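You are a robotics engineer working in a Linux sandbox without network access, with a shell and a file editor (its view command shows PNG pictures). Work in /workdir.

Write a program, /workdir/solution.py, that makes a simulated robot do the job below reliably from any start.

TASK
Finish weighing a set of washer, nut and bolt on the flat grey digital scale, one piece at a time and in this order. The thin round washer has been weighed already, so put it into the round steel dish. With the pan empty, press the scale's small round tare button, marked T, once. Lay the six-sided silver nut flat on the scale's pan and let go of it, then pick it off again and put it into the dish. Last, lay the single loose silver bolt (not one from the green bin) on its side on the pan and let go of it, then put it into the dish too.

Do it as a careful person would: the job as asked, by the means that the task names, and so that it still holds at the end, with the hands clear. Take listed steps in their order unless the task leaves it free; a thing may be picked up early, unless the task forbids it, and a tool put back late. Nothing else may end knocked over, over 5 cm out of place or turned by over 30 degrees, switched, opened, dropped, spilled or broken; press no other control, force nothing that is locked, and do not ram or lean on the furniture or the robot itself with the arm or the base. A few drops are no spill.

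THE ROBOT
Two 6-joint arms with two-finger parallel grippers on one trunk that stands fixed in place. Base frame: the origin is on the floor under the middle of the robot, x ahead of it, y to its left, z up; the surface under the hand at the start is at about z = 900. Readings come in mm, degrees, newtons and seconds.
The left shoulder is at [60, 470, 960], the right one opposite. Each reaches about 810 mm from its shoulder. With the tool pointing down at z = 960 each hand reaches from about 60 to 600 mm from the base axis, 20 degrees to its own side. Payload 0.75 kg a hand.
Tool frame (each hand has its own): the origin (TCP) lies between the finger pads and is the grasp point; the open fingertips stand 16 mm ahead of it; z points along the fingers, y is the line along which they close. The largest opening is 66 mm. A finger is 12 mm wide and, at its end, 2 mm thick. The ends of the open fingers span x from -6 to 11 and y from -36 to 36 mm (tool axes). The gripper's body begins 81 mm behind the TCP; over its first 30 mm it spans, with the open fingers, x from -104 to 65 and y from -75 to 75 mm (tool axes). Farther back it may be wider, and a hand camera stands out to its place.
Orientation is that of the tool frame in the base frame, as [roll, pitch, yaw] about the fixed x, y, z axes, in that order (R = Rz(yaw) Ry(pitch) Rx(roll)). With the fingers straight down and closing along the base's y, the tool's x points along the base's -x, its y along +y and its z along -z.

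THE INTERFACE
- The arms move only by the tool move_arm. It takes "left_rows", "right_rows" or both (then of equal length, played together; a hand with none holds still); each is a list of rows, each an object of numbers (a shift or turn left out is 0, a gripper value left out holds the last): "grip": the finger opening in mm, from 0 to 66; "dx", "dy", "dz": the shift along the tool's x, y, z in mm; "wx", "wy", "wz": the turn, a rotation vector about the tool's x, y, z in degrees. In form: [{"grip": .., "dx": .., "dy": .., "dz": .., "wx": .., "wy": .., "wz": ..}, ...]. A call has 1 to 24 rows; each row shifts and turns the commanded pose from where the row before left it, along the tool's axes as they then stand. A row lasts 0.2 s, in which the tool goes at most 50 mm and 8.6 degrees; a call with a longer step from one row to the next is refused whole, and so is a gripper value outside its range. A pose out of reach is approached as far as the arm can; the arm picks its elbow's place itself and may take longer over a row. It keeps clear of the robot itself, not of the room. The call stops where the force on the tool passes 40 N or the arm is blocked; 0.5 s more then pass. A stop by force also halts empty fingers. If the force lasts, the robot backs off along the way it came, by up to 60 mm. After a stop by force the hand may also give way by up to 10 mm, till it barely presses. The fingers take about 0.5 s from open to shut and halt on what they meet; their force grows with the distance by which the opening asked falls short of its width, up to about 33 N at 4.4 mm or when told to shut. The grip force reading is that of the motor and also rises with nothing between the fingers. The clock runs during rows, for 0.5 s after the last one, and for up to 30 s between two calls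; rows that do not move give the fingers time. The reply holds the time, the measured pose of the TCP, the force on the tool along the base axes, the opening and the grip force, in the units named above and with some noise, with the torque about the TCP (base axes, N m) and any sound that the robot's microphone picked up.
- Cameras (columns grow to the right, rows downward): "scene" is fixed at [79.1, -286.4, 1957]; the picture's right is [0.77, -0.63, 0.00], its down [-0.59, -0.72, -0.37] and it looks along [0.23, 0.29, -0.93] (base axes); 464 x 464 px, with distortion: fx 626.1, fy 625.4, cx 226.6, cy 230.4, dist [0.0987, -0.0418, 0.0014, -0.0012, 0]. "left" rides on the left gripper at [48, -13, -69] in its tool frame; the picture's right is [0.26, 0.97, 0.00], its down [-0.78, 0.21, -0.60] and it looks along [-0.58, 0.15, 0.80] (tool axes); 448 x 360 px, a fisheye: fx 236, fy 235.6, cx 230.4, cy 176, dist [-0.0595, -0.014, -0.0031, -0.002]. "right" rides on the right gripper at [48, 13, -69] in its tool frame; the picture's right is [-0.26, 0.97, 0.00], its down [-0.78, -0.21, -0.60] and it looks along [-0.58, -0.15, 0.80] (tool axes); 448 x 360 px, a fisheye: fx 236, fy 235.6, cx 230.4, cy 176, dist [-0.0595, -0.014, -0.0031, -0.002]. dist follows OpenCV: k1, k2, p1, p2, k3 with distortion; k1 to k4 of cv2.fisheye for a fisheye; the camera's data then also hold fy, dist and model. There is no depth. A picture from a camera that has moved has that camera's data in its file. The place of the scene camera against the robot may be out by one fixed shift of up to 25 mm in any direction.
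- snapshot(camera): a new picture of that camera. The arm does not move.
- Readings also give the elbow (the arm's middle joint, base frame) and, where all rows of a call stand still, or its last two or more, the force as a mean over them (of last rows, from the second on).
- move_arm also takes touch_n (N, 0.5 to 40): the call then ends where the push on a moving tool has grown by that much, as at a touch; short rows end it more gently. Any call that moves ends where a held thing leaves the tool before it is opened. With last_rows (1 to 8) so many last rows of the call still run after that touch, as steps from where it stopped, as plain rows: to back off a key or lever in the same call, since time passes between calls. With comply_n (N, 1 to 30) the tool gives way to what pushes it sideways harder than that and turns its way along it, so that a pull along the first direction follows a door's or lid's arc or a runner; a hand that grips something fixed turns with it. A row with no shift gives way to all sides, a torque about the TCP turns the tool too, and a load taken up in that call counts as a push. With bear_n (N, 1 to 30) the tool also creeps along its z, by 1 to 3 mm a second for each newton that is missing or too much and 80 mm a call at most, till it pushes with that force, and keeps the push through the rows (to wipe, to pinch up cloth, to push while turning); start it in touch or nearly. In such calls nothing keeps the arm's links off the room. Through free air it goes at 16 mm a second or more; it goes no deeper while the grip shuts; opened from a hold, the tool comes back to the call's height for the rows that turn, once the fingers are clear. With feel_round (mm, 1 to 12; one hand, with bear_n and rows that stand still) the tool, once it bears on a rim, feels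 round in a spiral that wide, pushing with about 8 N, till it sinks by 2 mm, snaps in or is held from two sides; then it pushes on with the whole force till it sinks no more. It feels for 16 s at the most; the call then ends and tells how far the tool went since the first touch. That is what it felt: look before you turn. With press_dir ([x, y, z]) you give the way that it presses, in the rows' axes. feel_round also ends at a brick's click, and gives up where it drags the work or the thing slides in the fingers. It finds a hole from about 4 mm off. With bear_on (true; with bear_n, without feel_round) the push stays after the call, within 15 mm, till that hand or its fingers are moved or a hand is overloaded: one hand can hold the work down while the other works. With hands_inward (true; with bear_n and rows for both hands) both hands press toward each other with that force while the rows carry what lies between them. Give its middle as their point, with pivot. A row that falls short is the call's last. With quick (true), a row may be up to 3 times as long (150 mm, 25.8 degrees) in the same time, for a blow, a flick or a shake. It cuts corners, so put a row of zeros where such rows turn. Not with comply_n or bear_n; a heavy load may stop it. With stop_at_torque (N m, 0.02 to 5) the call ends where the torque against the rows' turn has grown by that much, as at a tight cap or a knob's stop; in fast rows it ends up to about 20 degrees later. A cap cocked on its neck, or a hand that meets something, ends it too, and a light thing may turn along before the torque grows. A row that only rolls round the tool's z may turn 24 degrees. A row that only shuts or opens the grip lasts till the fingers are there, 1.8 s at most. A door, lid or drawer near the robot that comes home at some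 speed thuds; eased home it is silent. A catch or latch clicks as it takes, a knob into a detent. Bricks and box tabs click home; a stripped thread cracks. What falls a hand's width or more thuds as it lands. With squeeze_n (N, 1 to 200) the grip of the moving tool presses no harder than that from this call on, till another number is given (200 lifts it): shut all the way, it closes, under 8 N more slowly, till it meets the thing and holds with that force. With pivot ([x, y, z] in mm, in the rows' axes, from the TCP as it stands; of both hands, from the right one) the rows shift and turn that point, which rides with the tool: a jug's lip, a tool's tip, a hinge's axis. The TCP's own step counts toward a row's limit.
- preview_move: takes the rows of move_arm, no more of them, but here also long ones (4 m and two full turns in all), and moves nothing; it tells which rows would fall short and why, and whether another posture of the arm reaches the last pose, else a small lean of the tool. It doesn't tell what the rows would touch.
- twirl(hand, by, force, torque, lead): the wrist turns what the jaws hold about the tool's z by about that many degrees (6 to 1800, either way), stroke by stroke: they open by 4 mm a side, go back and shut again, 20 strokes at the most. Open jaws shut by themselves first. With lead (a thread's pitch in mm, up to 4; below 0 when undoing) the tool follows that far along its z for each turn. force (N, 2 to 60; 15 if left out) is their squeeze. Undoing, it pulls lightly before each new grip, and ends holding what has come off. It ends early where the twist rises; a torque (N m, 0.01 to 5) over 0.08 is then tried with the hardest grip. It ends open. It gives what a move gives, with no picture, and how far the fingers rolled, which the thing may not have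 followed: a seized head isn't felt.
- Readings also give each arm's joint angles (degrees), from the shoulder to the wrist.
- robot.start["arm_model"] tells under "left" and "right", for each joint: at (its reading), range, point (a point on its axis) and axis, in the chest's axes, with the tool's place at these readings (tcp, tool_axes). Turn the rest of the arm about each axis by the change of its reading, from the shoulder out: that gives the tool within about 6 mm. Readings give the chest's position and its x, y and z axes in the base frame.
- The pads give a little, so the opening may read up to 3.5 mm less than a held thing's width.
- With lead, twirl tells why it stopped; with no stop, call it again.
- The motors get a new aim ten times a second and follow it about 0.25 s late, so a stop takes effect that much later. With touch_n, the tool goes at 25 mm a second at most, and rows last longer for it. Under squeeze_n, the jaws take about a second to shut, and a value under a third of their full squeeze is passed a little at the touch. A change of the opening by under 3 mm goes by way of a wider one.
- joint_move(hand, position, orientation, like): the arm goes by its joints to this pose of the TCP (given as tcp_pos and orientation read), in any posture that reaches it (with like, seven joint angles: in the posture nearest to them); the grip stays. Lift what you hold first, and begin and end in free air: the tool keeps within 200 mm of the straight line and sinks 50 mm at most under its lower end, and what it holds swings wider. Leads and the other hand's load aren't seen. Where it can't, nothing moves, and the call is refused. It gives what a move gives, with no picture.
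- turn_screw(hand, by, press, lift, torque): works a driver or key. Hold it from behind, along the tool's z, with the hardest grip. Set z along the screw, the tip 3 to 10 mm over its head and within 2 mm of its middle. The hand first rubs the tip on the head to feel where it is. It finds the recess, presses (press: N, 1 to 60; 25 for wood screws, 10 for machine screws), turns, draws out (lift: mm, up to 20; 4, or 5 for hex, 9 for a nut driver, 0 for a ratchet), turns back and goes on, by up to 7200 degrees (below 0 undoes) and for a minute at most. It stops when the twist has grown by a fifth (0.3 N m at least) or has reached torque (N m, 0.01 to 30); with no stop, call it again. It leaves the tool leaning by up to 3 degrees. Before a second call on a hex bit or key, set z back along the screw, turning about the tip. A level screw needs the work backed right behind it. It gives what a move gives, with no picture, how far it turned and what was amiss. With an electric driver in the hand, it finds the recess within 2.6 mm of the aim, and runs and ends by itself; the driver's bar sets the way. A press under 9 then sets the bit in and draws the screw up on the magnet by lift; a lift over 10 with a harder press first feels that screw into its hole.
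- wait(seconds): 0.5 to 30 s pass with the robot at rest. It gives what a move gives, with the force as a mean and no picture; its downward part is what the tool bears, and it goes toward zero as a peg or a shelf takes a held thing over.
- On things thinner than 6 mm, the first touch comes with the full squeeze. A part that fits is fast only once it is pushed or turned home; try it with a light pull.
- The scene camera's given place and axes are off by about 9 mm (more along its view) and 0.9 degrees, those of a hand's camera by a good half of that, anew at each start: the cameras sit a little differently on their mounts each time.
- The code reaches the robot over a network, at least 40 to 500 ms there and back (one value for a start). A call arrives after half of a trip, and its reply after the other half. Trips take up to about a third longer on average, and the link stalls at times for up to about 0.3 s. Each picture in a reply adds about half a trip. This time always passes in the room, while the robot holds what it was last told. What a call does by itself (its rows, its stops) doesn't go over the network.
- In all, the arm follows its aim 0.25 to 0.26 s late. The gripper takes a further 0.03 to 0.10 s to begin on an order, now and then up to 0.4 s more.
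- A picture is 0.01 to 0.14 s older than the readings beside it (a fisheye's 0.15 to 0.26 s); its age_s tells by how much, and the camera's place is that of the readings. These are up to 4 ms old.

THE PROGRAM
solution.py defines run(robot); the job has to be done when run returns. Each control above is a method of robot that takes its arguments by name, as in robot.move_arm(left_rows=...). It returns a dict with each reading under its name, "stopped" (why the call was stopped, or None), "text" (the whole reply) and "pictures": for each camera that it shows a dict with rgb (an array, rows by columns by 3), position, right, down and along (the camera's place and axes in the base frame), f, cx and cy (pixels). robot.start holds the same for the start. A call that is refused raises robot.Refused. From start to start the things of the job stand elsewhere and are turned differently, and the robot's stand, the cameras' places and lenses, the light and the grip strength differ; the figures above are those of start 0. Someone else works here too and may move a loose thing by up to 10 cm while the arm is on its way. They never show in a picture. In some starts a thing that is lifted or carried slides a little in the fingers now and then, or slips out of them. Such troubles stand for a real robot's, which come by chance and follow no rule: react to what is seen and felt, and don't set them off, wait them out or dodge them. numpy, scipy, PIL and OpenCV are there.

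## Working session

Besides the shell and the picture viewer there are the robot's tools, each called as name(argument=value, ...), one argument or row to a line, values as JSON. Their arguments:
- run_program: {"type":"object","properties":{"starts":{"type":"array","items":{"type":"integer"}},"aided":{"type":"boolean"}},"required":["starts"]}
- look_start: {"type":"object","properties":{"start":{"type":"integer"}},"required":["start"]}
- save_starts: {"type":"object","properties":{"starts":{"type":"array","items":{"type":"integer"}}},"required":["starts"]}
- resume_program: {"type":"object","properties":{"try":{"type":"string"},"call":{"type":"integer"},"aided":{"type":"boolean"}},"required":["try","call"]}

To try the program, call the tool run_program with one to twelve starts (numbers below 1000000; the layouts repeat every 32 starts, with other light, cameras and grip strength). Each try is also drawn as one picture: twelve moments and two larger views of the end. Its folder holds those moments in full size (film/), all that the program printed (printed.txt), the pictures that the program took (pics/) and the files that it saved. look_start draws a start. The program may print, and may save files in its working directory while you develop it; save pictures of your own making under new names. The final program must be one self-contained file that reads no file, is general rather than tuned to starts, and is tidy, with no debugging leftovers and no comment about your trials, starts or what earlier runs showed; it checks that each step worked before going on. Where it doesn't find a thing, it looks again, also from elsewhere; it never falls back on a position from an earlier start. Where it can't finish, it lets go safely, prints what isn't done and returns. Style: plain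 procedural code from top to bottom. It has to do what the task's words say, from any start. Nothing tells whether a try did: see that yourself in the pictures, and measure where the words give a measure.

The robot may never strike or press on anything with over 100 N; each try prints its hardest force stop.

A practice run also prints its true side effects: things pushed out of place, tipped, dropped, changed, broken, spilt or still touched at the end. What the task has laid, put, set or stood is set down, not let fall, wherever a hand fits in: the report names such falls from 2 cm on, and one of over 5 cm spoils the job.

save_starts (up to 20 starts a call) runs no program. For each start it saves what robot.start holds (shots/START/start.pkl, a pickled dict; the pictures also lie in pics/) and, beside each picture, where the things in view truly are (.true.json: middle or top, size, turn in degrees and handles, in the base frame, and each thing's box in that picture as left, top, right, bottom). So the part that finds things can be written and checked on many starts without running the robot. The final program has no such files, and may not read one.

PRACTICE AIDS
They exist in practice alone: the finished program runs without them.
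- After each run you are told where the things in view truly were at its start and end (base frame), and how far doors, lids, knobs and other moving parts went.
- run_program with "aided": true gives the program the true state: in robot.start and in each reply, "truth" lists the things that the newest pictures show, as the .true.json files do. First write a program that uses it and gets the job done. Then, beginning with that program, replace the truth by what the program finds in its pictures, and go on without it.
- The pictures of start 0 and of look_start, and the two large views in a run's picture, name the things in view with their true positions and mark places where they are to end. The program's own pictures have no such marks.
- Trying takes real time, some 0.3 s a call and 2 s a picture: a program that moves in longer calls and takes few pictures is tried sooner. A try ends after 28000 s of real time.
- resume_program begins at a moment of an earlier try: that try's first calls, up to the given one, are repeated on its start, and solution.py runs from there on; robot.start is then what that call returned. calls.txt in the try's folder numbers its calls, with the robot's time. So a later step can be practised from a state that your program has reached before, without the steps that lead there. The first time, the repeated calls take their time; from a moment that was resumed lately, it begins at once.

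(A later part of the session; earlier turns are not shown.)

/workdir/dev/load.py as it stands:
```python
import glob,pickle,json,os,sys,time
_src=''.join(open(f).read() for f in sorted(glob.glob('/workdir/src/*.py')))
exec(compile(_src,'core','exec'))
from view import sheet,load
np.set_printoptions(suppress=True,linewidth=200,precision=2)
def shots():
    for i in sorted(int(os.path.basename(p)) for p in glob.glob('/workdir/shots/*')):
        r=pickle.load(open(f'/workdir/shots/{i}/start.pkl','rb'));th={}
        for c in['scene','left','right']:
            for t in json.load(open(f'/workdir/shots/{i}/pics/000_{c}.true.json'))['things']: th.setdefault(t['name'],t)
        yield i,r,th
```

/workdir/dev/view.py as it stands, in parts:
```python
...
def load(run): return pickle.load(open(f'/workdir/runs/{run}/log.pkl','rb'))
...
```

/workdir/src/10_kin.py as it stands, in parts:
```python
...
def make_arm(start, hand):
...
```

run_program(
  starts=[67,68,74,75,77,78,79,70],
  aided=true,
)

```text
start 67: the program ran to its end; ended at 195 s after 100 calls; force stops 0; side effects: none; picture: runs/012_start67/film.png
truly, at the start (base frame, mm): washer middle [497.0, -124.0, 919.0], turned -134.0 degrees; steel parts dish middle [325.0, -100.0, 915.0], turned 0.0 degrees; digital scale tare button middle [425.0, -14.0, 919.0], slid to -0.0 (shut 0.0, open 2.0); nut middle [308.0, -344.0, 904.0], turned 110.0 degrees; digital scale pan top [480.0, -118.0, 918.0], turned -180.0 degrees; bolt middle [397.0, 51.0, 909.0], turned 27.0 degrees; beige nutrunner bit middle [531.0, -269.0, 1003.0], turned to 0.0 degrees (shut 0.0, open 360.0); digital scale middle [480.0, -100.0, 909.0], turned -180.0 degrees; latch plate middle [571.0, -400.0, 906.0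], turned 0.0 degrees; work bench fixture clamp middle [637.0, -97.0, 1013.0], turned to 31.0 degrees (shut 0.0, open 95.0); latch plate middle [576.0, -550.0, 906.0], turned 0.0 degrees
truly, at the end (base frame, mm): washer middle [333.0, -79.0, 905.0], turned -107.0 degrees; steel parts dish middle [325.0, -100.0, 915.0], turned 0.0 degrees; digital scale tare button middle [425.0, -14.0, 919.0], slid to -0.0 (shut 0.0, open 2.0); nut middle [343.0, -106.0, 908.0], turned -179.0 degrees; digital scale pan top [480.0, -118.0, 918.0], turned -180.0 degrees; bolt middle [313.0, -108.0, 913.0], turned 103.0 degrees; latch plate middle [576.0, -550.0, 906.0], turned 0.0 degrees; latch plate right screw middle [590.0, -570.0, 915.0], turned to 0.0 degrees (shut 0.0, open 1080.0); tester on key middle [640.0, 575.0, 952.0], slid to -0.0 (shut 0.0, open 2.0); latch plate middle [571.0, -400.0, 906.0], turned 0.0 degrees; link arm middle [617.0, -670.0, 907.0], turned 0.0 degrees; link arm middle [617.0, -725.0, 907.0], turned 0.0 degrees; beige nutrunner bit middle [531.0, -269.0, 1003.0], turned to 0.0 degrees (shut 0.0, open 360.0); black link arm bush middle [660.0, -670.0, 920.0], slid to 0.0 (shut 0.0, open 10.0); blue link arm bush middle [660.0, -725.0, 920.0], slid to 0.0 (shut 0.0, open 10.0); link arm middle [617.0, -780.0, 907.0], turned 0.0 degrees
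truly, parts that move: digital scale tare button slides from 0 (shut) to 2 (open) mm: -0 at the start, -0 to 2 on the way, -0 at the end; beige nutrunner bit turns from 0 (shut) to 360 (open) degrees: 0 at the start, 0 to 0 on the way, 0 at the end; work bench fixture clamp turns from 0 (shut) to 95 (open) degrees: 31 at the start, 31 to 31 on the way, 31 at the end; tester on key slides from 0 (shut) to 2 (open) mm: -0 at the start, -0 to -0 on the way, -0 at the end; silver link arm bush slides from 0 (shut) to 10 (open) mm: 0 at the start, 0 to 0 on the way, 0 at the end; latch plate right screw turns from 0 (shut) to 1080 (open) degrees: 0 at the start, 0 to 0 on the way, 0 at the end; work bench fixture swing stop turns from -90 (shut) to 0 (open) degrees: -90 at the start, -90 to -90 on the way, -90 at the end; latch plate left screw turns from 0 (shut) to 1080 (open) degrees: 0 at the start, 0 to 0 on the way, 0 at the end
Done: the washer, the nut and the bolt lie in the dish.

start 68: the program ran to its end; ended at 215 s after 107 calls; force stops 0; side effects: none; picture: runs/012_start68/film.png
truly, at the start (base frame, mm): washer middle [455.0, -78.0, 919.0], turned -146.0 degrees; steel parts dish middle [318.0, -52.0, 915.0], turned -2.0 degrees; digital scale tare button middle [425.0, 36.0, 919.0], slid to -0.0 (shut 0.0, open 2.0); nut middle [292.0, -218.0, 904.0], turned -110.0 degrees; digital scale pan top [480.0, -68.0, 918.0], turned 180.0 degrees; bolt middle [336.0, 74.0, 909.0], turned -92.0 degrees; beige nutrunner bit middle [531.0, -219.0, 1003.0], turned to 0.0 degrees (shut 0.0, open 360.0); digital scale middle [480.0, -50.0, 909.0], turned 180.0 degrees; work bench fixture clamp middle [637.0, -47.0, 1013.0], turned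 to 31.0 degrees (shut 0.0, open 95.0); latch plate left screw middle [585.0, -330.0, 915.0], turned to 0.0 degrees (shut 0.0, open 1080.0); latch plate middle [571.0, -350.0, 906.0], turned 0.0 degrees
truly, at the end (base frame, mm): washer middle [330.0, -26.0, 905.0], turned -105.0 degrees; steel parts dish middle [318.0, -52.0, 915.0], turned -2.0 degrees; digital scale tare button middle [426.0, 36.0, 919.0], slid to -0.0 (shut 0.0, open 2.0); nut middle [305.0, -34.0, 908.0], turned -59.0 degrees; digital scale pan top [481.0, -68.0, 918.0], turned -180.0 degrees; bolt middle [326.0, -70.0, 913.0], turned -153.0 degrees; latch plate middle [576.0, -500.0, 906.0], turned 0.0 degrees; link arm middle [617.0, -620.0, 907.0], turned 0.0 degrees; link arm middle [617.0, -675.0, 907.0], turned 0.0 degrees; black link arm bush middle [660.0, -620.0, 920.0], slid to 0.0 (shut 0.0, open 10.0); link arm middle [617.0, -730.0, 907.0], turned 0.0 degrees; blue link arm bush middle [660.0, -675.0, 920.0], slid to 0.0 (shut 0.0, open 10.0); tester zero key middle [640.0, 665.0, 952.0], slid to -0.0 (shut 0.0, open 2.0); latch plate right screw middle [585.0, -370.0, 915.0], turned to 0.0 degrees (shut 0.0, open 1080.0); rubber stamp middle [560.0, -840.0, 939.0], turned 0.0 degrees; silver link arm bush middle [660.0, -730.0, 920.0], slid to 0.0 (shut 0.0, open 10.0)
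truly, parts that move: digital scale tare button slides from 0 (shut) to 2 (open) mm: -0 at the start, -0 to 2 on the way, -0 at the end; beige nutrunner bit turns from 0 (shut) to 360 (open) degrees: 0 at the start, 0 to 0 on the way, 0 at the end; work bench fixture clamp turns from 0 (shut) to 95 (open) degrees: 31 at the start, 31 to 31 on the way, 31 at the end; latch plate left screw turns from 0 (shut) to 1080 (open) degrees: 0 at the start, 0 to 0 on the way, 0 at the end; tester zero key slides from 0 (shut) to 2 (open) mm: -0 at the start, -0 to -0 on the way, -0 at the end; latch plate right screw turns from 0 (shut) to 1080 (open) degrees: 0 at the start, 0 to 0 on the way, 0 at the end; beige nutrunner direction switch turns from 0 (shut) to 46 (open) degrees: -0 at the start, -0 to -0 on the way, -0 at the end; latch plate left washer slides from 0 (shut) to 4 (open) mm: 0 at the start, 0 to 0 on the way, 0 at the end
  77.9 find nut #37 in home_in nut NONE [[0.1], [0.12]]
  83.7 find nut #39 in home_in nut d 80.7 [[0.02], [0.79, 0.21]]
Done: the washer, the nut and the bolt lie in the dish.

start 74: the program ran to its end; ended at 240 s after 117 calls; force stops 0; side effects: none; picture: runs/012_start74/film.png
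truly, at the start (base frame, mm): washer middle [487.0, -176.0, 919.0], turned 93.0 degrees; steel parts dish middle [306.0, -127.0, 915.0], turned 101.0 degrees; digital scale tare button middle [425.0, -14.0, 919.0], slid to -0.0 (shut 0.0, open 2.0); nut middle [340.0, -312.0, 904.0], turned 12.0 degrees; digital scale pan top [480.0, -118.0, 918.0], turned -180.0 degrees; bolt middle [288.0, -16.0, 909.0], turned 175.0 degrees; beige nutrunner bit middle [531.0, -269.0, 1003.0], turned to 0.0 degrees (shut 0.0, open 360.0); digital scale middle [480.0, -100.0, 909.0], turned -180.0 degrees; work bench fixture clamp middle [637.0, -97.0, 1013.0], turned to 31.0 degrees (shut 0.0, open 95.0); latch plate middle [571.0, -400.0, 906.0], turned 0.0 degrees
truly, at the end (base frame, mm): washer middle [314.0, -105.0, 905.0], turned 135.0 degrees; steel parts dish middle [306.0, -127.0, 915.0], turned 101.0 degrees; digital scale tare button middle [425.0, -14.0, 919.0], slid to -0.0 (shut 0.0, open 2.0); nut middle [323.0, -133.0, 908.0], turned 1.0 degrees; digital scale pan top [479.0, -118.0, 918.0], turned 180.0 degrees; bolt middle [294.0, -131.0, 913.0], turned -76.0 degrees; latch plate middle [576.0, -550.0, 906.0], turned 0.0 degrees; latch plate right screw middle [590.0, -570.0, 915.0], turned to 0.0 degrees (shut 0.0, open 1080.0); latch plate middle [571.0, -400.0, 906.0], turned 0.0 degrees; link arm middle [617.0, -670.0, 907.0], turned 0.0 degrees; latch plate left screw middle [585.0, -380.0, 915.0], turned to 0.0 degrees (shut 0.0, open 1080.0); tester on key middle [640.0, 575.0, 952.0], slid to -0.0 (shut 0.0, open 2.0); tester zero key middle [640.0, 615.0, 952.0], slid to -0.0 (shut 0.0, open 2.0); beige nutrunner bit middle [531.0, -269.0, 1003.0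], turned to 0.0 degrees (shut 0.0, open 360.0); link arm middle [617.0, -725.0, 907.0], turned 0.0 degrees; black link arm bush middle [660.0, -670.0, 920.0], slid to 0.0 (shut 0.0, open 10.0)
truly, parts that move: digital scale tare button slides from 0 (shut) to 2 (open) mm: -0 at the start, -0 to 2 on the way, -0 at the end; beige nutrunner bit turns from 0 (shut) to 360 (open) degrees: 0 at the start, 0 to 0 on the way, 0 at the end; work bench fixture clamp turns from 0 (shut) to 95 (open) degrees: 31 at the start, 31 to 31 on the way, 31 at the end; tester on key slides from 0 (shut) to 2 (open) mm: -0 at the start, -0 to -0 on the way, -0 at the end; tester zero key slides from 0 (shut) to 2 (open) mm: -0 at the start, -0 to -0 on the way, -0 at the end; latch plate left screw turns from 0 (shut) to 1080 (open) degrees: 0 at the start, 0 to 0 on the way, 0 at the end; work bench fixture swing stop turns from -90 (shut) to 0 (open) degrees: -90 at the start, -90 to -90 on the way, -90 at the end; latch plate left washer slides from 0 (shut) to 4 (open) mm: 0 at the start, 0 to 0 on the way, 0 at the end
  32.3 find washer #13 in home_in washer d 69.4 [[0.08], [0.57, 0.2]]
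 193.5 find bolt #95 in move_piece bolt pan NONE [[0.24], [0.24, 0.17]]
 197.5 search bolt [429.7, -125.1, 918.0, 55.8]
 230.5 find bolt #114 in move_piece bolt dish NONE [[0.19], [0.22, 0.21]]
Done: the washer, the nut and the bolt lie in the dish.

start 75: the program ran to its end; ended at 243 s after 122 calls; force stops 2, the hardest at 40 N; side effects: none; picture: runs/012_start75/film.png
truly, at the start (base frame, mm): washer middle [425.0, -19.0, 919.0], turned 60.0 degrees; steel parts dish middle [296.0, -75.0, 915.0], turned 93.0 degrees; digital scale tare button middle [425.0, 36.0, 919.0], slid to -0.0 (shut 0.0, open 2.0); nut middle [291.0, -268.0, 904.0], turned -141.0 degrees; digital scale pan top [480.0, -68.0, 918.0], turned 180.0 degrees; bolt middle [361.0, 130.0, 909.0], turned 59.0 degrees; beige nutrunner bit middle [531.0, -219.0, 1003.0], turned to 0.0 degrees (shut 0.0, open 360.0); digital scale middle [480.0, -50.0, 909.0], turned 180.0 degrees; work bench fixture clamp middle [637.0, -47.0, 1013.0], turned to 31.0 degrees (shut 0.0, open 95.0); latch plate middle [571.0, -350.0, 906.0], turned 0.0 degrees
truly, at the end (base frame, mm): washer middle [307.0, -51.0, 905.0], turned 75.0 degrees; steel parts dish middle [296.0, -75.0, 915.0], turned 93.0 degrees; digital scale tare button middle [425.0, 36.0, 919.0], slid to -0.0 (shut 0.0, open 2.0); nut middle [283.0, -63.0, 908.0], turned -120.0 degrees; digital scale pan top [480.0, -68.0, 918.0], turned 180.0 degrees; bolt middle [301.0, -93.0, 913.0], turned 30.0 degrees; latch plate middle [576.0, -500.0, 906.0], turned 0.0 degrees; tester on key middle [640.0, 625.0, 952.0], slid to -0.0 (shut 0.0, open 2.0); link arm middle [617.0, -620.0, 907.0], turned 0.0 degrees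; latch plate right screw middle [585.0, -370.0, 915.0], turned to 0.0 degrees (shut 0.0, open 1080.0); link arm middle [617.0, -675.0, 907.0], turned 0.0 degrees; latch plate middle [571.0, -350.0, 906.0], turned 0.0 degrees; black link arm bush middle [660.0, -620.0, 920.0], slid to 0.0 (shut 0.0, open 10.0); latch plate left screw middle [585.0, -330.0, 915.0], turned to 0.0 degrees (shut 0.0, open 1080.0); link arm middle [617.0, -730.0, 907.0], turned 0.0 degrees; blue link arm bush middle [660.0, -675.0, 920.0], slid to 0.0 (shut 0.0, open 10.0)
truly, parts that move: digital scale tare button slides from 0 (shut) to 2 (open) mm: -0 at the start, -0 to 2 on the way, -0 at the end; beige nutrunner bit turns from 0 (shut) to 360 (open) degrees: 0 at the start, 0 to 0 on the way, 0 at the end; work bench fixture clamp turns from 0 (shut) to 95 (open) degrees: 31 at the start, 31 to 31 on the way, 31 at the end; tester on key slides from 0 (shut) to 2 (open) mm: -0 at the start, -0 to -0 on the way, -0 at the end; black link arm bush slides from 0 (shut) to 10 (open) mm: 0 at the start, 0 to 0 on the way, 0 at the end; blue link arm bush slides from 0 (shut) to 10 (open) mm: 0 at the start, 0 to 0 on the way, 0 at the end; silver link arm bush slides from 0 (shut) to 10 (open) mm: 0 at the start, 0 to 0 on the way, 0 at the end; work bench fixture swing stop turns from -90 (shut) to 0 (open) degrees: -90 at the start, -90 to -90 on the way, -90 at the end
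 150.8 STOPPED 77 stopped in row 4 (right hand): the force on the tool passed its limit at 40 N (the readings are from after the stop); the commanded pose is now the measured one
Trouble: the right hand was stopped (stopped in row 4 (right hand): the force on the tool passed its limit at 40 N (the readings are from after the stop); the commanded pose is now the measured one).
 162.0 STOPPED 83 stopped in row 7 (right hand): the force on the tool passed its limit at 40 N (the readings are from after the stop); the commanded pose is now the measured one
While clearing the hands: the right hand was stopped (stopped in row 7 (right hand): the force on the tool passed its limit at 40 N (the readings are from after the stop); the commanded pose is now the measured one).
Done: the washer, the nut and the bolt lie in the dish.

start 77: the program ran to its end; ended at 264 s after 138 calls; force stops 3, the hardest at 40 N; side effects: nut dish was pushed out of place; washer was let fall 4 cm into its place; picture: runs/012_start77/film.png
truly, at the start (base frame, mm): washer middle [515.0, -127.0, 919.0], turned -15.0 degrees; steel parts dish middle [361.0, 5.0, 915.0], turned -12.0 degrees; digital scale tare button middle [475.0, 36.0, 919.0], slid to -0.0 (shut 0.0, open 2.0); nut middle [385.0, -226.0, 904.0], turned 79.0 degrees; digital scale pan top [530.0, -68.0, 918.0], turned 180.0 degrees; bolt middle [355.0, 148.0, 909.0], turned 24.0 degrees; beige nutrunner bit middle [581.0, -219.0, 1003.0], turned to 0.0 degrees (shut 0.0, open 360.0); digital scale middle [530.0, -50.0, 909.0], turned 180.0 degrees; latch plate middle [621.0, -350.0, 906.0], turned 0.0 degrees; work bench fixture clamp middle [687.0, -47.0, 1013.0], turned to 31.0 degrees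 (shut 0.0, open 95.0)
truly, at the end (base frame, mm): washer middle [367.0, -71.0, 905.0], turned 19.0 degrees; steel parts dish middle [373.0, -57.0, 915.0], turned -5.0 degrees; digital scale tare button middle [475.0, 37.0, 919.0], slid to -0.0 (shut 0.0, open 2.0); nut middle [353.0, -49.0, 908.0], turned 141.0 degrees; digital scale pan top [530.0, -67.0, 918.0], turned 180.0 degrees; bolt middle [365.0, 92.0, 909.0], turned 29.0 degrees; digital scale middle [530.0, -49.0, 909.0], turned 180.0 degrees; beige nutrunner bit middle [581.0, -219.0, 1003.0], turned to 0.0 degrees (shut 0.0, open 360.0); work bench fixture clamp middle [687.0, -47.0, 1013.0], turned to 31.0 degrees (shut 0.0, open 95.0); microfibre cloth middle [726.0, 411.0, 903.0]
truly, parts that move: digital scale tare button slides from 0 (shut) to 2 (open) mm: -0 at the start, -0 to 2 on the way, -0 at the end; beige nutrunner bit turns from 0 (shut) to 360 (open) degrees: 0 at the start, 0 to 0 on the way, 0 at the end; work bench fixture clamp turns from 0 (shut) to 95 (open) degrees: 31 at the start, 31 to 31 on the way, 31 at the end; silver link arm bush slides from 0 (shut) to 10 (open) mm: 0 at the start, 0 to 0 on the way, 0 at the end; work bench fixture swing stop turns from -90 (shut) to 0 (open) degrees: -90 at the start, -90 to -90 on the way, -90 at the end; latch plate left screw turns from 0 (shut) to 1080 (open) degrees: 0 at the start, 0 to 0 on the way, 0 at the end; latch plate left washer slides from 0 (shut) to 4 (open) mm: 0 at the start, 0 to 0 on the way, 0 at the end; latch plate left screw turns from 0 (shut) to 1080 (open) degrees: 0 at the start, 0 to 0 on the way, 0 at the end
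  43.4 STOPPED 18 stopped in row 18 (right hand): the held thing left the tool; the commanded pose is now the measured one
  45.0 SLIP approach_dish the washer slipped from the fingers
 139.0 STOPPED 69 stopped in row 9 (right hand): the force on the tool passed its limit at 40 N (the readings are from after the stop) (hand on the other arm); the commanded pose is now the measured one
Trouble: the right hand was stopped (stopped in row 9 (right hand): the force on the tool passed its limit at 40 N (the readings are from after the stop) (hand on the other arm); the commanded pose is now the measured one).
Trouble: the scale isn't where it was.
 233.7 STOPPED 124 stopped in row 7 (right hand): the force on the tool passed its limit at 40 N (the readings are from after the stop) (hand on the other arm); the commanded pose is now the measured one
While clearing the hands: the right hand was stopped (stopped in row 7 (right hand): the force on the tool passed its limit at 40 N (the readings are from after the stop) (hand on the other arm); the commanded pose is now the measured one).
 243.8 STOPPED 130 stopped in row 11 (right hand): the arm was blocked (hand on the other arm); the commanded pose is now the measured one
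Trouble: the left hand was stopped (stopped in row 11 (right hand): the arm was blocked (hand on the other arm); the commanded pose is now the measured one).
 257.1 STOPPED 135 stopped in row 20 (left hand): the force on the tool passed its limit at 40 N (the readings are from after the stop) (hand on the other arm); the commanded pose is now the measured one
Trouble: the left hand was stopped (stopped in row 20 (left hand): the force on the tool passed its limit at 40 N (the readings are from after the stop) (hand on the other arm); the commanded pose is now the measured one).
Not done: bolt to the pan, bolt to the dish.

start 78: the program ran to its end; ended at 213 s after 111 calls; force stops 0; side effects: none; picture: runs/012_start78/film.png
truly, at the start (base frame, mm): washer middle [467.0, -61.0, 919.0], turned 124.0 degrees; steel parts dish middle [311.0, -18.0, 915.0], turned -97.0 degrees; digital scale tare button middle [425.0, -14.0, 919.0], slid to -0.0 (shut 0.0, open 2.0); nut middle [291.0, -141.0, 904.0], turned 36.0 degrees; digital scale pan top [480.0, -118.0, 918.0], turned -180.0 degrees; bolt middle [387.0, 156.0, 909.0], turned -64.0 degrees; beige nutrunner bit middle [531.0, -269.0, 1003.0], turned to 0.0 degrees (shut 0.0, open 360.0); digital scale middle [480.0, -100.0, 909.0], turned -180.0 degrees; work bench fixture clamp middle [637.0, -97.0, 1013.0], turned to 31.0 degrees (shut 0.0, open 95.0); latch plate middle [571.0, -400.0, 906.0], turned 0.0 degrees
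truly, at the end (base frame, mm): washer middle [324.0, 8.0, 905.0], turned 132.0 degrees; steel parts dish middle [311.0, -18.0, 915.0], turned -97.0 degrees; digital scale tare button middle [425.0, -14.0, 919.0], slid to -0.0 (shut 0.0, open 2.0); nut middle [299.0, -6.0, 908.0], turned 61.0 degrees; digital scale pan top [480.0, -118.0, 918.0], turned 180.0 degrees; bolt middle [303.0, -31.0, 913.0], turned -31.0 degrees; latch plate middle [576.0, -550.0, 906.0], turned 0.0 degrees; latch plate right screw middle [590.0, -570.0, 915.0], turned to 0.0 degrees (shut 0.0, open 1080.0); latch plate right screw middle [585.0, -420.0, 915.0], turned to 0.0 degrees (shut 0.0, open 1080.0); latch plate middle [571.0, -400.0, 906.0], turned 0.0 degrees; link arm middle [617.0, -670.0, 907.0], turned 0.0 degrees; latch plate left screw middle [585.0, -380.0, 915.0], turned to 0.0 degrees (shut 0.0, open 1080.0); link arm middle [617.0, -725.0, 907.0], turned 0.0 degrees; beige nutrunner bit middle [531.0, -269.0, 1003.0], turned to 0.0 degrees (shut 0.0, open 360.0); black link arm bush middle [660.0, -670.0, 920.0], slid to 0.0 (shut 0.0, open 10.0); blue link arm bush middle [660.0, -725.0, 920.0], slid to 0.0 (shut 0.0, open 10.0)
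truly, parts that move: digital scale tare button slides from 0 (shut) to 2 (open) mm: -0 at the start, -0 to 2 on the way, -0 at the end; beige nutrunner bit turns from 0 (shut) to 360 (open) degrees: 0 at the start, 0 to 0 on the way, 0 at the end; work bench fixture clamp turns from 0 (shut) to 95 (open) degrees: 31 at the start, 31 to 31 on the way, 31 at the end; tester zero key slides from 0 (shut) to 2 (open) mm: -0 at the start, -0 to -0 on the way, -0 at the end; work bench fixture swing stop turns from -90 (shut) to 0 (open) degrees: -90 at the start, -90 to -90 on the way, -90 at the end; latch plate left screw turns from 0 (shut) to 1080 (open) degrees: 0 at the start, 0 to 0 on the way, 0 at the end; latch plate left washer slides from 0 (shut) to 4 (open) mm: 0 at the start, 0 to 0 on the way, 0 at the end; beige nutrunner direction switch turns from 0 (shut) to 46 (open) degrees: -0 at the start, -0 to -0 on the way, -0 at the end
  70.0 find nut #36 in home_in nut d 57.7 [[-0.0], [0.85, 0.18]]
Done: the washer, the nut and the bolt lie in the dish.

start 79: the program ran to its end; ended at 222 s after 110 calls; force stops 0; side effects: none; picture: runs/012_start79/film.png
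truly, at the start (base frame, mm): washer middle [500.0, -20.0, 919.0], turned -116.0 degrees; steel parts dish middle [295.0, -4.0, 915.0], turned 91.0 degrees; digital scale tare button middle [425.0, 86.0, 919.0], slid to -0.0 (shut 0.0, open 2.0); nut middle [443.0, -167.0, 904.0], turned -5.0 degrees; digital scale pan top [480.0, -18.0, 918.0], turned -180.0 degrees; bolt middle [362.0, 236.0, 909.0], turned 40.0 degrees; beige nutrunner bit middle [531.0, -169.0, 1003.0], turned to 0.0 degrees (shut 0.0, open 360.0); digital scale middle [480.0, 0.0, 909.0], turned -180.0 degrees; work bench fixture clamp middle [637.0, 3.0, 1013.0], turned to 31.0 degrees (shut 0.0, open 95.0); latch plate left screw middle [585.0, -280.0, 915.0], turned to 0.0 degrees (shut 0.0, open 1080.0); latch plate middle [571.0, -300.0, 906.0], turned 0.0 degrees
truly, at the end (base frame, mm): washer middle [306.0, 20.0, 905.0], turned -78.0 degrees; steel parts dish middle [295.0, -4.0, 915.0], turned 91.0 degrees; digital scale tare button middle [425.0, 86.0, 919.0], slid to -0.0 (shut 0.0, open 2.0); nut middle [283.0, 7.0, 908.0], turned 0.0 degrees; digital scale pan top [480.0, -18.0, 918.0], turned 180.0 degrees; bolt middle [287.0, -15.0, 913.0], turned -31.0 degrees; latch plate middle [576.0, -450.0, 906.0], turned 0.0 degrees; link arm middle [617.0, -570.0, 907.0], turned 0.0 degrees; link arm middle [617.0, -625.0, 907.0], turned 0.0 degrees; link arm middle [617.0, -680.0, 907.0], turned 0.0 degrees; black link arm bush middle [660.0, -570.0, 920.0], slid to 0.0 (shut 0.0, open 10.0); rubber stamp middle [560.0, -790.0, 939.0], turned 0.0 degrees; blue link arm bush middle [660.0, -625.0, 920.0], slid to 0.0 (shut 0.0, open 10.0); silver link arm bush middle [660.0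, -680.0, 920.0], slid to 0.0 (shut 0.0, open 10.0); latch plate right screw middle [585.0, -320.0, 915.0], turned to 0.0 degrees (shut 0.0, open 1080.0); latch plate middle [571.0, -300.0, 906.0], turned 0.0 degrees
truly, parts that move: digital scale tare button slides from 0 (shut) to 2 (open) mm: -0 at the start, -0 to 2 on the way, -0 at the end; beige nutrunner bit turns from 0 (shut) to 360 (open) degrees: 0 at the start, 0 to 0 on the way, 0 at the end; work bench fixture clamp turns from 0 (shut) to 95 (open) degrees: 31 at the start, 31 to 31 on the way, 31 at the end; latch plate left screw turns from 0 (shut) to 1080 (open) degrees: 0 at the start, 0 to 0 on the way, 0 at the end; latch plate right screw turns from 0 (shut) to 1080 (open) degrees: 0 at the start, 0 to 0 on the way, 0 at the end; latch plate left screw turns from 0 (shut) to 1080 (open) degrees: 0 at the start, 0 to 0 on the way, 0 at the end; latch plate left screw turns from 0 (shut) to 1080 (open) degrees: 0 at the start, 0 to 0 on the way, 0 at the end; beige nutrunner direction switch turns from 0 (shut) to 46 (open) degrees: -0 at the start, -0 to -0 on the way, -0 at the end
Done: the washer, the nut and the bolt lie in the dish.

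start 70: the program ran to its end; ended at 248 s after 115 calls; force stops 0; side effects: none; picture: runs/012_start70/film.png
truly, at the start (base frame, mm): washer middle [421.0, -20.0, 919.0], turned 135.0 degrees; steel parts dish middle [318.0, -39.0, 915.0], turned 179.0 degrees; digital scale tare button middle [425.0, 86.0, 919.0], slid to -0.0 (shut 0.0, open 2.0); nut middle [379.0, -166.0, 904.0], turned 22.0 degrees; digital scale pan top [480.0, -18.0, 918.0], turned 180.0 degrees; bolt middle [383.0, 238.0, 909.0], turned 51.0 degrees; beige nutrunner bit middle [531.0, -169.0, 1003.0], turned to 0.0 degrees (shut 0.0, open 360.0); digital scale middle [480.0, 0.0, 909.0], turned 180.0 degrees; work bench fixture clamp middle [637.0, 3.0, 1013.0], turned to 31.0 degrees (shut 0.0, open 95.0); latch plate left screw middle [585.0, -280.0, 915.0], turned to 0.0 degrees (shut 0.0, open 1080.0); latch plate middle [571.0, -300.0, 906.0], turned 0.0 degrees; latch plate right screw middle [585.0, -320.0, 915.0], turned to 0.0 degrees (shut 0.0, open 1080.0)
truly, at the end (base frame, mm): washer middle [308.0, -61.0, 905.0], turned 164.0 degrees; steel parts dish middle [318.0, -39.0, 915.0], turned 179.0 degrees; digital scale tare button middle [425.0, 86.0, 919.0], slid to -0.0 (shut 0.0, open 2.0); nut middle [301.0, -33.0, 908.0], turned 61.0 degrees; digital scale pan top [481.0, -18.0, 918.0], turned -180.0 degrees; bolt middle [330.0, -25.0, 913.0], turned -61.0 degrees; latch plate middle [576.0, -450.0, 906.0], turned 0.0 degrees; latch plate left screw middle [590.0, -430.0, 915.0], turned to 0.0 degrees (shut 0.0, open 1080.0); link arm middle [617.0, -570.0, 907.0], turned 0.0 degrees; link arm middle [617.0, -625.0, 907.0], turned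 0.0 degrees; link arm middle [617.0, -680.0, 907.0], turned 0.0 degrees; black link arm bush middle [660.0, -570.0, 920.0], slid to 0.0 (shut 0.0, open 10.0); rubber stamp middle [560.0, -790.0, 939.0], turned 0.0 degrees; blue link arm bush middle [660.0, -625.0, 920.0], slid to 0.0 (shut 0.0, open 10.0); silver link arm bush middle [660.0, -680.0, 920.0], slid to 0.0 (shut 0.0, open 10.0); latch plate right screw middle [585.0, -320.0, 915.0], turned to 0.0 degrees (shut 0.0, open 1080.0)
truly, parts that move: digital scale tare button slides from 0 (shut) to 2 (open) mm: -0 at the start, -0 to 2 on the way, -0 at the end; beige nutrunner bit turns from 0 (shut) to 360 (open) degrees: 0 at the start, 0 to 0 on the way, 0 at the end; work bench fixture clamp turns from 0 (shut) to 95 (open) degrees: 31 at the start, 31 to 31 on the way, 31 at the end; latch plate left screw turns from 0 (shut) to 1080 (open) degrees: 0 at the start, 0 to 0 on the way, 0 at the end; latch plate right screw turns from 0 (shut) to 1080 (open) degrees: 0 at the start, 0 to 0 on the way, 0 at the end; tester on key slides from 0 (shut) to 2 (open) mm: -0 at the start, -0 to -0 on the way, -0 at the end; tester zero key slides from 0 (shut) to 2 (open) mm: -0 at the start, -0 to -0 on the way, -0 at the end; black link arm bush slides from 0 (shut) to 10 (open) mm: 0 at the start, 0 to 0 on the way, 0 at the end
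Done: the washer, the nut and the bolt lie in the dish.
```

```bash
cd /workdir; cat > dev/mv.py <<'EOF'
from data import *
L=load(sys.argv[1]);a,b=int(sys.argv[2]),int(sys.argv[3])
for name,r,k in L[a:b+1]:
    if name!='move_arm': continue
    h=[x for x in k['args']][0][:-5]
    print(k['n'],k['tag'][:14],h[0],len(k['args'][h+'_rows']),np.round(r[h+'_tcp_pos']),np.round(r[h+'_orientation']),'q',np.round(r[h+'_joint angles']),'F',np.round(r[h+'_ft_force']),'goal',np.round(k['goal']) if 'goal' in k else '')
EOF
cd dev; python3 mv.py 012_start75 73 86; echo; python3 mv.py 012_start77 62 72; grep -v "look" ../runs/012_start77/notes.txt | cut -c1-140 | sed -n '1,5p;10,16p;26,50p'
```

```text
74 pick_up bolt r 10 [358. 132. 916.] [-174.   30. -113.] q [65. 52.  0. 39. -6. 59.  2.] F [ 4.  8. 13.] goal [378. 116. 900.  60.  30.]
75 pick_up bolt r 3 [358. 133. 916.] [-174.   30. -113.] q [65. 52.  0. 39. -6. 59.  2.] F [ 4.  7. 13.] goal 
76 pick_up bolt r 7 [358. 132. 967.] [-174.   30. -114.] q [65. 54.  0. 26. -6. 70.  2.] F [-15. -33.  -8.] goal [378. 116. 944.  60.  30.]
77 approach_pan r 22 [362. 126. 968.] [-174.   30. -114.] q [65. 51.  0. 32. -6. 67.  2.] F [-16. -34.  -9.] goal 
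79 lay_down r 3 [359. 131. 958.] [-174.   29. -114.] q [65. 53.  0. 30. -6. 68.  2.] F [-14. -33.  -7.] goal [378. 116. 944.  60.  30.]
80 lay_down r 8 [358. 134. 930.] [-174.   30. -114.] q [65. 52.  0. 36. -6. 62.  2.] F [15. 30.  4.] goal [378. 116. 909.  60.  30.]
81 lay_down r 10 [358. 132. 916.] [-174.   29. -113.] q [65. 52.  0. 39. -6. 59.  2.] F [11. 26. 13.] goal [378. 116. 900.  60.  30.]
82 lay_down r 3 [357. 133. 916.] [-174.   30. -113.] q [65. 52.  0. 39. -6. 59.  2.] F [ 6. 13.  9.] goal 
83 lay_down r 9 [354. 126. 968.] [-174.   30. -114.] q [66. 50.  0. 35. -6. 66.  2.] F [-15. -34.  -8.] goal 
85 stand_down r 24 [ 337. -498. 1090.] [-174.   11.  177.] q [ -1. -22.   0. 107.  -6.  84.   2.] F [-11.   2. -12.] goal 
86 stand_down r 6 [ 333. -555. 1095.] [-174.    9.  166.] q [-13. -20.   0. 104.  -6.  87.   1.] F [-8.  1. -8.] goal [ 345. -563. 1060.  -18.    8.]

62 home_in nut r 7 [513. -91. 951.] [-178.   18. -143.] q [41. 38.  0. 56. -4. 68.  5.] F [4. 4. 7.] goal [480. -66. 932.  33.  20.]
63 home_in nut r 4 [512. -91. 948.] [-178.   18. -143.] q [41. 38.  0. 56. -4. 68.  5.] F [2. 2. 5.] goal [480. -66. 932.  33.  20.]
64 home_in nut r 3 [512. -92. 945.] [-178.   17. -143.] q [41. 38.  0. 56. -4. 69.  5.] F [-16. -14.  -3.] goal [480. -66. 932.  33.  20.]
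66 pick_up nut r 10 [514. -86. 932.] [-178.   18. -145.] q [42. 39.  0. 57. -5. 67.  8.] F [15. 12. 17.] goal [484. -63. 918.  30.  20.]
67 pick_up nut r 3 [515. -87. 933.] [-178.   18. -145.] q [42. 39.  0. 56. -5. 67.  8.] F [-6. -6.  5.] goal 
68 pick_up nut r 5 [514. -88. 953.] [-178.   17. -146.] q [42. 39.  0. 53. -5. 71.  8.] F [ -1.  -2. -10.] goal [484. -63. 944.  30.  20.]
69 approach_dish r 17 [479. -91. 954.] [ 180.   16. -137.] q [42. 32.  0. 65.  1. 66. -2.] F [-18. -16.  -5.] goal 
71 lay_down r 5 [514. -90. 957.] [-178.   17. -146.] q [41. 39.  0. 53. -5. 72.  8.] F [-20. -20.  -6.] goal [484. -63. 944.  30.  20.]
72 lay_down r 5 [516. -88. 941.] [-178.   18. -146.] q [41. 40.  0. 55. -5. 69.  9.] F [4. 4. 7.] goal [484. -63. 927.  30.  20.]
   8.8 locate_scale [500.5, -30.9, -0.7]
   8.8 sight_from_afar dish [(0.48, [332.0, 26.0, 900.0, 0.0]), (0.29, [345.0, 57.0, 900.0, 0.0])]
   8.8 sight_from_afar washer [(0.54, [484.0, -109.0, 918.0, 0.0]), (0.09, [404.0, -74.0, 900.0, 0.0])]
   8.8 sight_from_afar bolt [(0.59, [336.0, 172.0, 900.0, 30.0]), (0.37, [497.0, -119.0, 918.0, 0.0])]
   8.8 sight_from_afar nut [(1.17, [353.0, -204.0, 900.0, 0.0]), (0.51, [325.0, 176.0, 900.0, 0.0])]
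  39.0 pick_up washer held 21.9
  43.4 STOPPED 18 stopped in row 18 (right hand): the held thing left the tool; the commanded pose is now the measured one
  45.0 SLIP approach_dish the washer slipped from the fingers
  49.3 find dish #23 in move_piece washer dish d 0.9 [[0.64]]
  49.3 find washer #23 in move_piece washer dish d 2.8 [[0.45]]
  49.3 move_piece washer dish done
  49.3 plan_press left [446.5, 55.8, 921.0, 315.0, 10.0]
 121.8 find nut #59 in move_piece nut pan d 0.4 [[0.66]]
 121.8 move_piece nut pan done
 121.8 plan_transfer nut dish right [482.3, -64.3, 918.0, 30.0, 20.0] 34
 124.2 find nut #61 in home_in nut d 0.5 [[0.6]]
 129.4 find nut #65 in home_in nut d 1.6 [[0.41], [0.41, 0.09]]
 136.4 pick_up nut held 15.3
 139.0 STOPPED 69 stopped in row 9 (right hand): the force on the tool passed its limit at 40 N (the readings are from after the stop) (hand
 155.1 locate_scale [500.9, -30.3, -0.7]
 155.1 sight_from_afar dish [(0.47, [332.0, 26.0, 900.0, 0.0]), (0.18, [346.0, 57.0, 900.0, 0.0])]
 155.1 plan_transfer nut dish right [485.1, -62.3, 918.0, 30.0, 25.0] 34
 164.5 find nut #81 in home_in nut d 0.9 [[0.59]]
 167.4 find nut #83 in home_in nut d 0.8 [[0.56]]
 173.9 pick_up nut held 15.3
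 178.2 find dish #88 in approach_dish d 0.4 [[0.72]]
 188.3 find dish #95 in move_piece nut dish d 0.4 [[0.75]]
 188.3 find nut #95 in move_piece nut dish d 1.5 [[0.29], [0.29, 0.1]]
 188.3 move_piece nut dish done
 188.3 plan_transfer bolt pan right [335.8, 171.6, 900.0, 30.0, 45.0] 28
 192.0 find bolt #97 in home_in bolt d 10.0 [[0.51]]
 196.4 find bolt #102 in home_in bolt d 1.4 [[0.4], [0.4]]
 204.9 pick_up bolt again
 204.9 plan_transfer bolt pan right [327.2, 170.9, 900.0, 386.8, 45.0] 28
 207.6 find bolt #109 in home_in bolt d 1.6 [[0.4], [0.4, 0.24]]
 215.6 find bolt #111 in home_in bolt d 1.1 [[0.44]]
 221.1 pick_up bolt held 7.9
```

View /workdir/runs/012_start77/film.png

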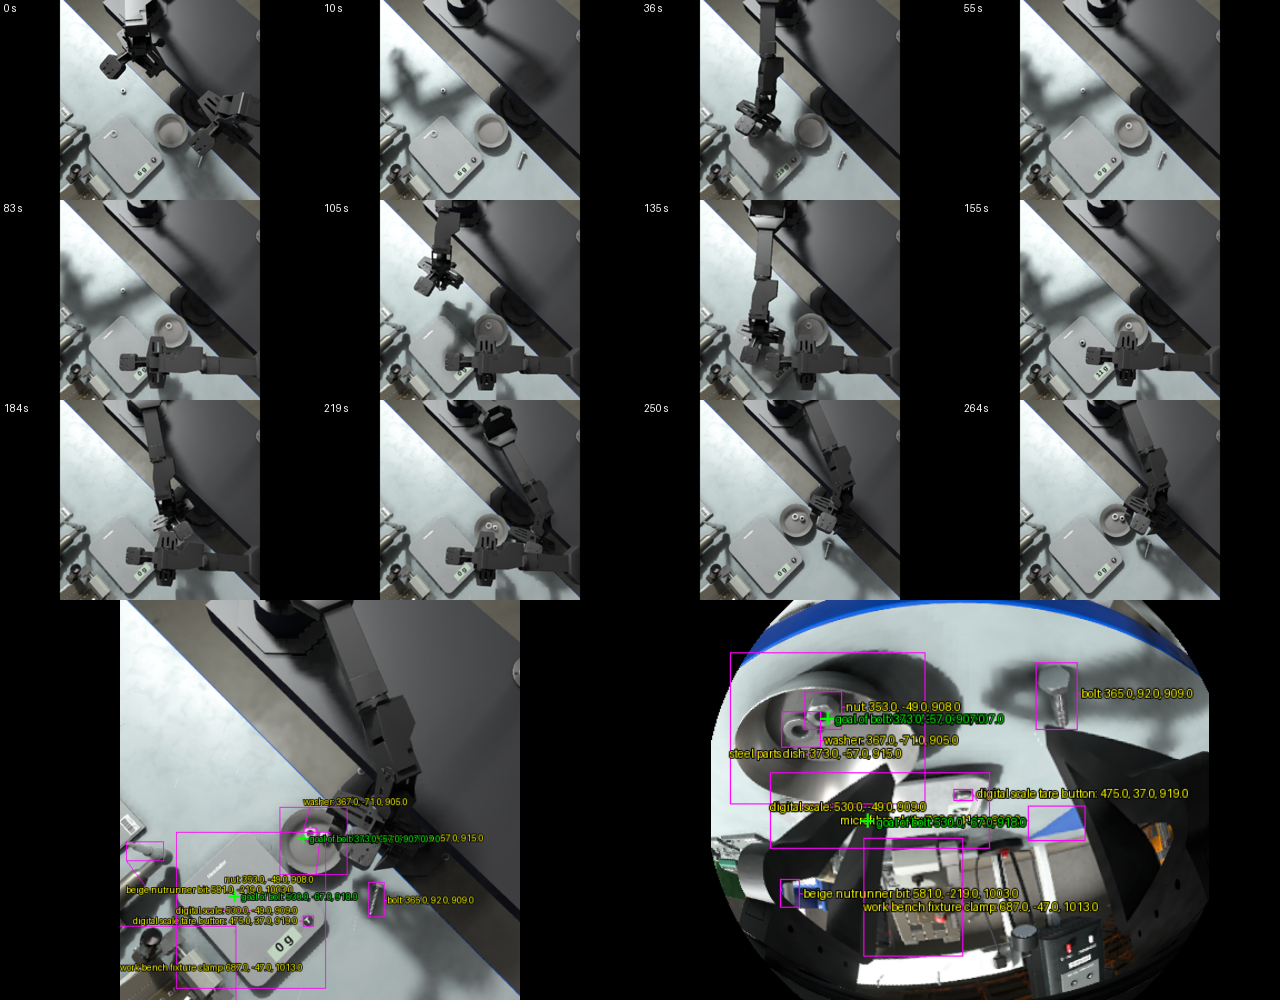

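```bash
cd /workdir/dev; python3 mv.py 012_start77 36 48; python3 - <<'EOF'
from data import *
L=load('012_start77')
for name,r,k in L[41:45]:
    if name=='move_arm': print(k['n'],r['stopped'],'|',r['text'][:420].replace('\n',' ; '))
EOF
```

```text
36 press_tare l 3 [477.  40. 958.] [-177.    9.  137.] q [45. 52.  0. 28.  3. 92.  2.] F [ 17. -16.   2.] goal [447.  56. 935. 315.  10.]
37 press_tare l 3 [478.  41. 952.] [-177.    9.  137.] q [45. 51.  0. 29.  3. 90.  2.] F [ 21. -21.   5.] goal [447.  56. 935. 315.  10.]
38 press_tare l 8 [479.  41. 936.] [-177.    9.  138.] q [45. 50.  0. 34.  3. 86.  2.] F [ 5. -6. 15.] goal [447.  56. 921. 315.  10.]
39 press_tare l 6 [461.  57. 961.] [-177.    2.  137.] q [ 45.  53.   0.  24.   3. 101.   2.] F [ 7. -6.  6.] goal [442.  60. 976. 315.  10.]
40 pick_up nut l 24 [445.  75. 980.] [-177.   -4.  136.] q [ 45.  56.   0.  13.   3. 114.   2.] F [-7.  5.  1.] goal 
41 pick_up nut l 2 [445.  74. 981.] [-177.   -4.  136.] q [ 45.  56.   0.  13.   3. 114.   2.] F [-4.  5.  2.] goal [ 345.  563. 1060.   18.    8.]
42 pick_up nut r 22 [ 380. -233.  974.] [ 179.   18. -116.] q [ 31.   0.   0. 108.  13.  57. -39.] F [1. 2. 7.] goal [ 347. -214.  955.   60.   20.]
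44 pick_up nut r 12 [ 374. -232.  968.] [-177.   18. -159.] q [ 41.  -0.   0. 110. -10.  55.  25.] F [ -9. -10.  -4.] goal [ 342. -208.  955.   17.   20.]
46 home_in nut r 7 [ 386. -232.  928.] [-177.   18. -158.] q [ 40.   4.   0. 113. -11.  47.  26.] F [1. 2. 8.] goal [ 350. -206.  914.   17.   20.]
48 pick_up nut r 9 [ 387. -233.  916.] [-177.   18. -160.] q [ 40.   5.   0. 114. -12.  45.  28.] F [-5. -4.  7.] goal [ 354. -204.  900.   16.   20.]
41 None | time: 87.0 ; left_tcp_pos: [444.8, 74.4, 981.2] ; left_orientation: [-177.3, -3.6, 136.1] ; left_ft_force: [-4.2, 4.8, 2.3] ; left_mean force: [-4.4, 4.82, 1.22] ; left_moment: [-0.11, -0.27, -0.01] ; left_opening: 66.1 ; left_finger_force: 0.1 ; left_joint angles: [44.8, 56.5, 0.0, 13.0, 3.0, 114.0, 2.1] ; left_elbow: [266.8, 270.1, 1074.4] ; right_tcp_pos: [383.5, -592.2, 1090.3] ; right_orientation: [-177.5, 6.4, 166.0] ; right_ft_force:
42 None | time: 92.0 ; left_tcp_pos: [444.8, 74.1, 981.1] ; left_orientation: [-177.3, -3.6, 136.1] ; left_ft_force: [-3.1, 3.3, 2.4] ; left_mean force: [-2.69, 3.1, 1.78] ; left_moment: [-0.08, -0.2, -0.02] ; left_opening: 66.1 ; left_finger_force: 0.1 ; left_joint angles: [44.8, 56.6, 0.0, 12.9, 3.0, 114.1, 2.1] ; left_elbow: [259.8, 269.8, 1073.7] ; right_tcp_pos: [380.3, -233.4, 974.1] ; right_orientation: [178.9, 18.5, -115.8] ; right_ft_force: 
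44 None | time: 95.8 ; left_tcp_pos: [444.7, 74.0, 980.9] ; left_orientation: [-177.3, -3.6, 136.1] ; left_ft_force: [-2.1, 2.1, 2.2] ; left_mean force: [-1.99, 2.53, 1.87] ; left_moment: [-0.1, -0.17, 0.01] ; left_opening: 66.1 ; left_finger_force: 0.0 ; left_joint angles: [44.8, 56.7, 0.0, 12.8, 3.0, 114.1, 2.1] ; left_elbow: [259.8, 269.8, 1073.7] ; right_tcp_pos: [374.3, -232.5, 967.9] ; right_orientation: [-177.3, 17.6, -158.7] ; right_ft_force:
```

```bash
cd /workdir/dev; python3 - <<'EOF'
from data import *
L=load('012_start77')
for name,r,k in L[38:42]:
    print(k['n'],r['time'],[x for x in r if not x.startswith(('left','right','chest'))],[l for l in r['text'].split('\n') if not l.startswith(('left','right','chest','time'))])
print([{a:round(b,1) for a,b in x.items()} for x in L[40][2]['args']['left_rows'][:8]])
a=make_arm(L[0][1],'left');print(a['links'],L[0][1]['arm_model']['left']['range'])
# elbow angle against force reading, free moves
E=[]
for run in glob.glob('/workdir/runs/01[012]*'):
    for name,r,k in load(os.path.basename(run)):
        if name=='move_arm':
            h=[x for x in k['args']][0][:-5];E.append((r[h+'_joint angles'][3],np.linalg.norm(r[h+'_ft_force']),r[h+'_joint angles'][5],np.linalg.norm(k['off'][:3]) if 'off' in k else 0))
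E=np.array(E)
for lo in range(10,90,5):
    m=(E[:,0]>=lo)&(E[:,0]<lo+5)
    if m.any(): print(lo,m.sum(),np.percentile(E[m,1],[50,90,100]))
print('wrist',np.percentile(E[:,2],[0,1,50,99,100]),'off',np.sort(E[:,3])[-14:])
EOF
```

```text
38 82.6 ['stopped', 'text', 'time', 'heard', 'truth', 'pictures'] ['heard: click']
39 84.4 ['stopped', 'text', 'time', 'truth', 'pictures'] []
40 86.0 ['stopped', 'text', 'time', 'truth', 'pictures'] []
41 87.0 ['stopped', 'text', 'time', 'truth', 'pictures'] []
[{'dx': 17.9, 'dy': 1.9, 'dz': 22.8, 'wx': -0.1, 'wy': 7.6, 'wz': 0.0, 'grip': 66.0}, {'dx': 11.9, 'dy': -1.9, 'dz': -43.4, 'wx': -0.0, 'wy': -2.0, 'wz': 0.2}, {'dx': 5.3, 'dy': -0.4, 'dz': -11.4, 'wx': -0.0, 'wy': 0.0, 'wz': 0.1}, {'dx': 1.7, 'dy': 7.0, 'dz': -4.9, 'wx': 0.0, 'wy': -0.1, 'wz': -0.7}, {'dx': -4.7, 'dy': 3.5, 'dz': -38.9, 'wx': 0.2, 'wy': -7.4, 'wz': -0.5}, {'dx': 17.2, 'dy': 8.5, 'dz': -3.7, 'wx': -0.0, 'wy': -0.2, 'wz': -1.3}, {'dx': 23.8, 'dy': 12.6, 'dz': -4.5, 'wx': -0.1, 'wy': -0.2, 'wz': -1.7}, {'dx': 29.6, 'dy': 16.8, 'dz': -5.6, 'wx': -0.2, 'wy': -0.3, 'wz': -2.1}]
[305.81 300.09 199.82] [[-175.0, 175.0], [-104.0, 70.0], [0.0, 0.0], [2.0, 178.0], [-175.0, 175.0], [-105.0, 126.0], [-175.0, 175.0]]
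10 2 [7.58 8.22 8.38]
20 1 [10.96 10.96 10.96]
25 5 [30.03 36.94 37.03]
30 5 [36.44 38.47 38.83]
35 19 [21.44 31.86 33.85]
40 29 [24.66 31.77 36.54]
45 50 [17.56 30.71 32.94]
50 142 [14.3  28.92 33.03]
55 156 [11.57 27.01 33.12]
60 71 [19.08 25.62 29.28]
65 91 [11.56 24.84 30.79]
70 64 [12.08 23.56 26.5 ]
75 64 [ 9.77 22.43 25.8 ]
80 58 [11.75 20.85 24.7 ]
85 47 [10.97 20.48 21.82]
wrist [ 24.8   29.9   60.7   97.78 114.  ] off [ 35.69  38.14  40.41  49.17  55.89  61.02  86.76  86.82  86.89  87.21  94.37 279.78 484.96 590.35]
```

```bash
cd /workdir/dev; python3 - <<'EOF'
from data import *
import collections
D=collections.defaultdict(list);O=[]
for run in sorted(glob.glob('/workdir/runs/012*')):
    L=load(os.path.basename(run))
    for j,(name,r,k) in enumerate(L):
        if name=='move_arm' and 'off' in k and np.linalg.norm(k['off'][:3])>14 and '77' not in run: O.append((run[-2:],k['n'],k['tag'],k['off'].round()))
        if name=='move_arm' and k.get('held') and k['goal'][2]>940:
            t=[t for t in r.get('truth') or [] if t['name']==k['held']]
            if t: D[k['tag'].split()[0]].append((t[0]['foot_top_z'][0]-k['goal'][2],k['off'][2],k['goal'][2]))
for k,v in D.items():
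    v=np.array(v);print(k,len(v),'true-goal',np.percentile(v[:,0],[0,10,50,90,100]),'read-goal',np.percentile(v[:,1],[0,10,50,90,100]),'goal max',v[:,2].max())
print(O)
EOF
```

```text
pick_up 41 true-goal [-41.5  -2.5   2.5   5.5  11.5] read-goal [-40.35  -1.58   2.5    6.41  12.59] goal max 943.5
approach_dish 22 true-goal [-3.46 -0.5   1.5   4.5   6.39] read-goal [0.37 0.61 2.31 4.41 8.19] goal max 946.6058285412303
lay_down 35 true-goal [-36.5  -4.5  -1.5   0.5   2.5] read-goal [-35.52  -2.87  -1.26   1.1    2.62] goal max 946.6058285412303
approach_pan 16 true-goal [-38.5 -11.5  -8.   -0.5   0.5] read-goal [-36.97  -9.94  -6.85   0.56   1.15] goal max 946.4632952534204
[('67', 1, 'survey', array([ 4.,  6., 15.,  0.,  2.])), ('68', 2, 'survey', array([ 3., -6., 13., -0.,  1.])), ('68', 106, 'stand_down', array([ 1., -6., 14.,  0.,  1.])), ('70', 2, 'survey', array([ 4., -6., 14.,  0.,  1.])), ('70', 43, 'pick_up nut', array([ 3.,  4., 15., -0.,  1.])), ('70', 114, 'stand_down', array([ 3.,  6., 16., -0.,  2.])), ('74', 1, 'survey', array([ 4.,  5., 17.,  0.,  1.])), ('75', 1, 'survey', array([ 4.,  5., 15.,  0.,  2.])), ('75', 86, 'stand_down', array([ 6., -2., 18.,  0.,  2.])), ('75', 90, 'pick_up bolt', array([-8.,  9.,  7.,  0.,  1.])), ('78', 1, 'survey', array([ 3.,  7., 14.,  0.,  1.])), ('78', 69, 'pick_up bolt', array([ 1., -9., 13., -0.,  2.])), ('78', 110, 'stand_down', array([ 6.,  6., 19., -0.,  2.])), ('79', 1, 'survey', array([ 3.,  6., 14., -0.,  1.])), ('79', 2, 'survey', array([ 4., -6., 13.,  0.,  2.])), ('79', 29, 'press_tare', array([ 2., -7., 13., -0.,  2.])), ('79', 43, 'pick_up nut', array([ 2.,  7., 14.,  0.,  1.])), ('79', 75, 'pick_up bolt', array([ 3., -6., 15.,  0.,  2.])), ('79', 76, 'pick_up bolt', array([ -5., -13.,   0.,  -0.,  -2.])),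 ('79', 109, 'stand_down', array([ 3.,  7., 14.,  0.,  1.]))]
```

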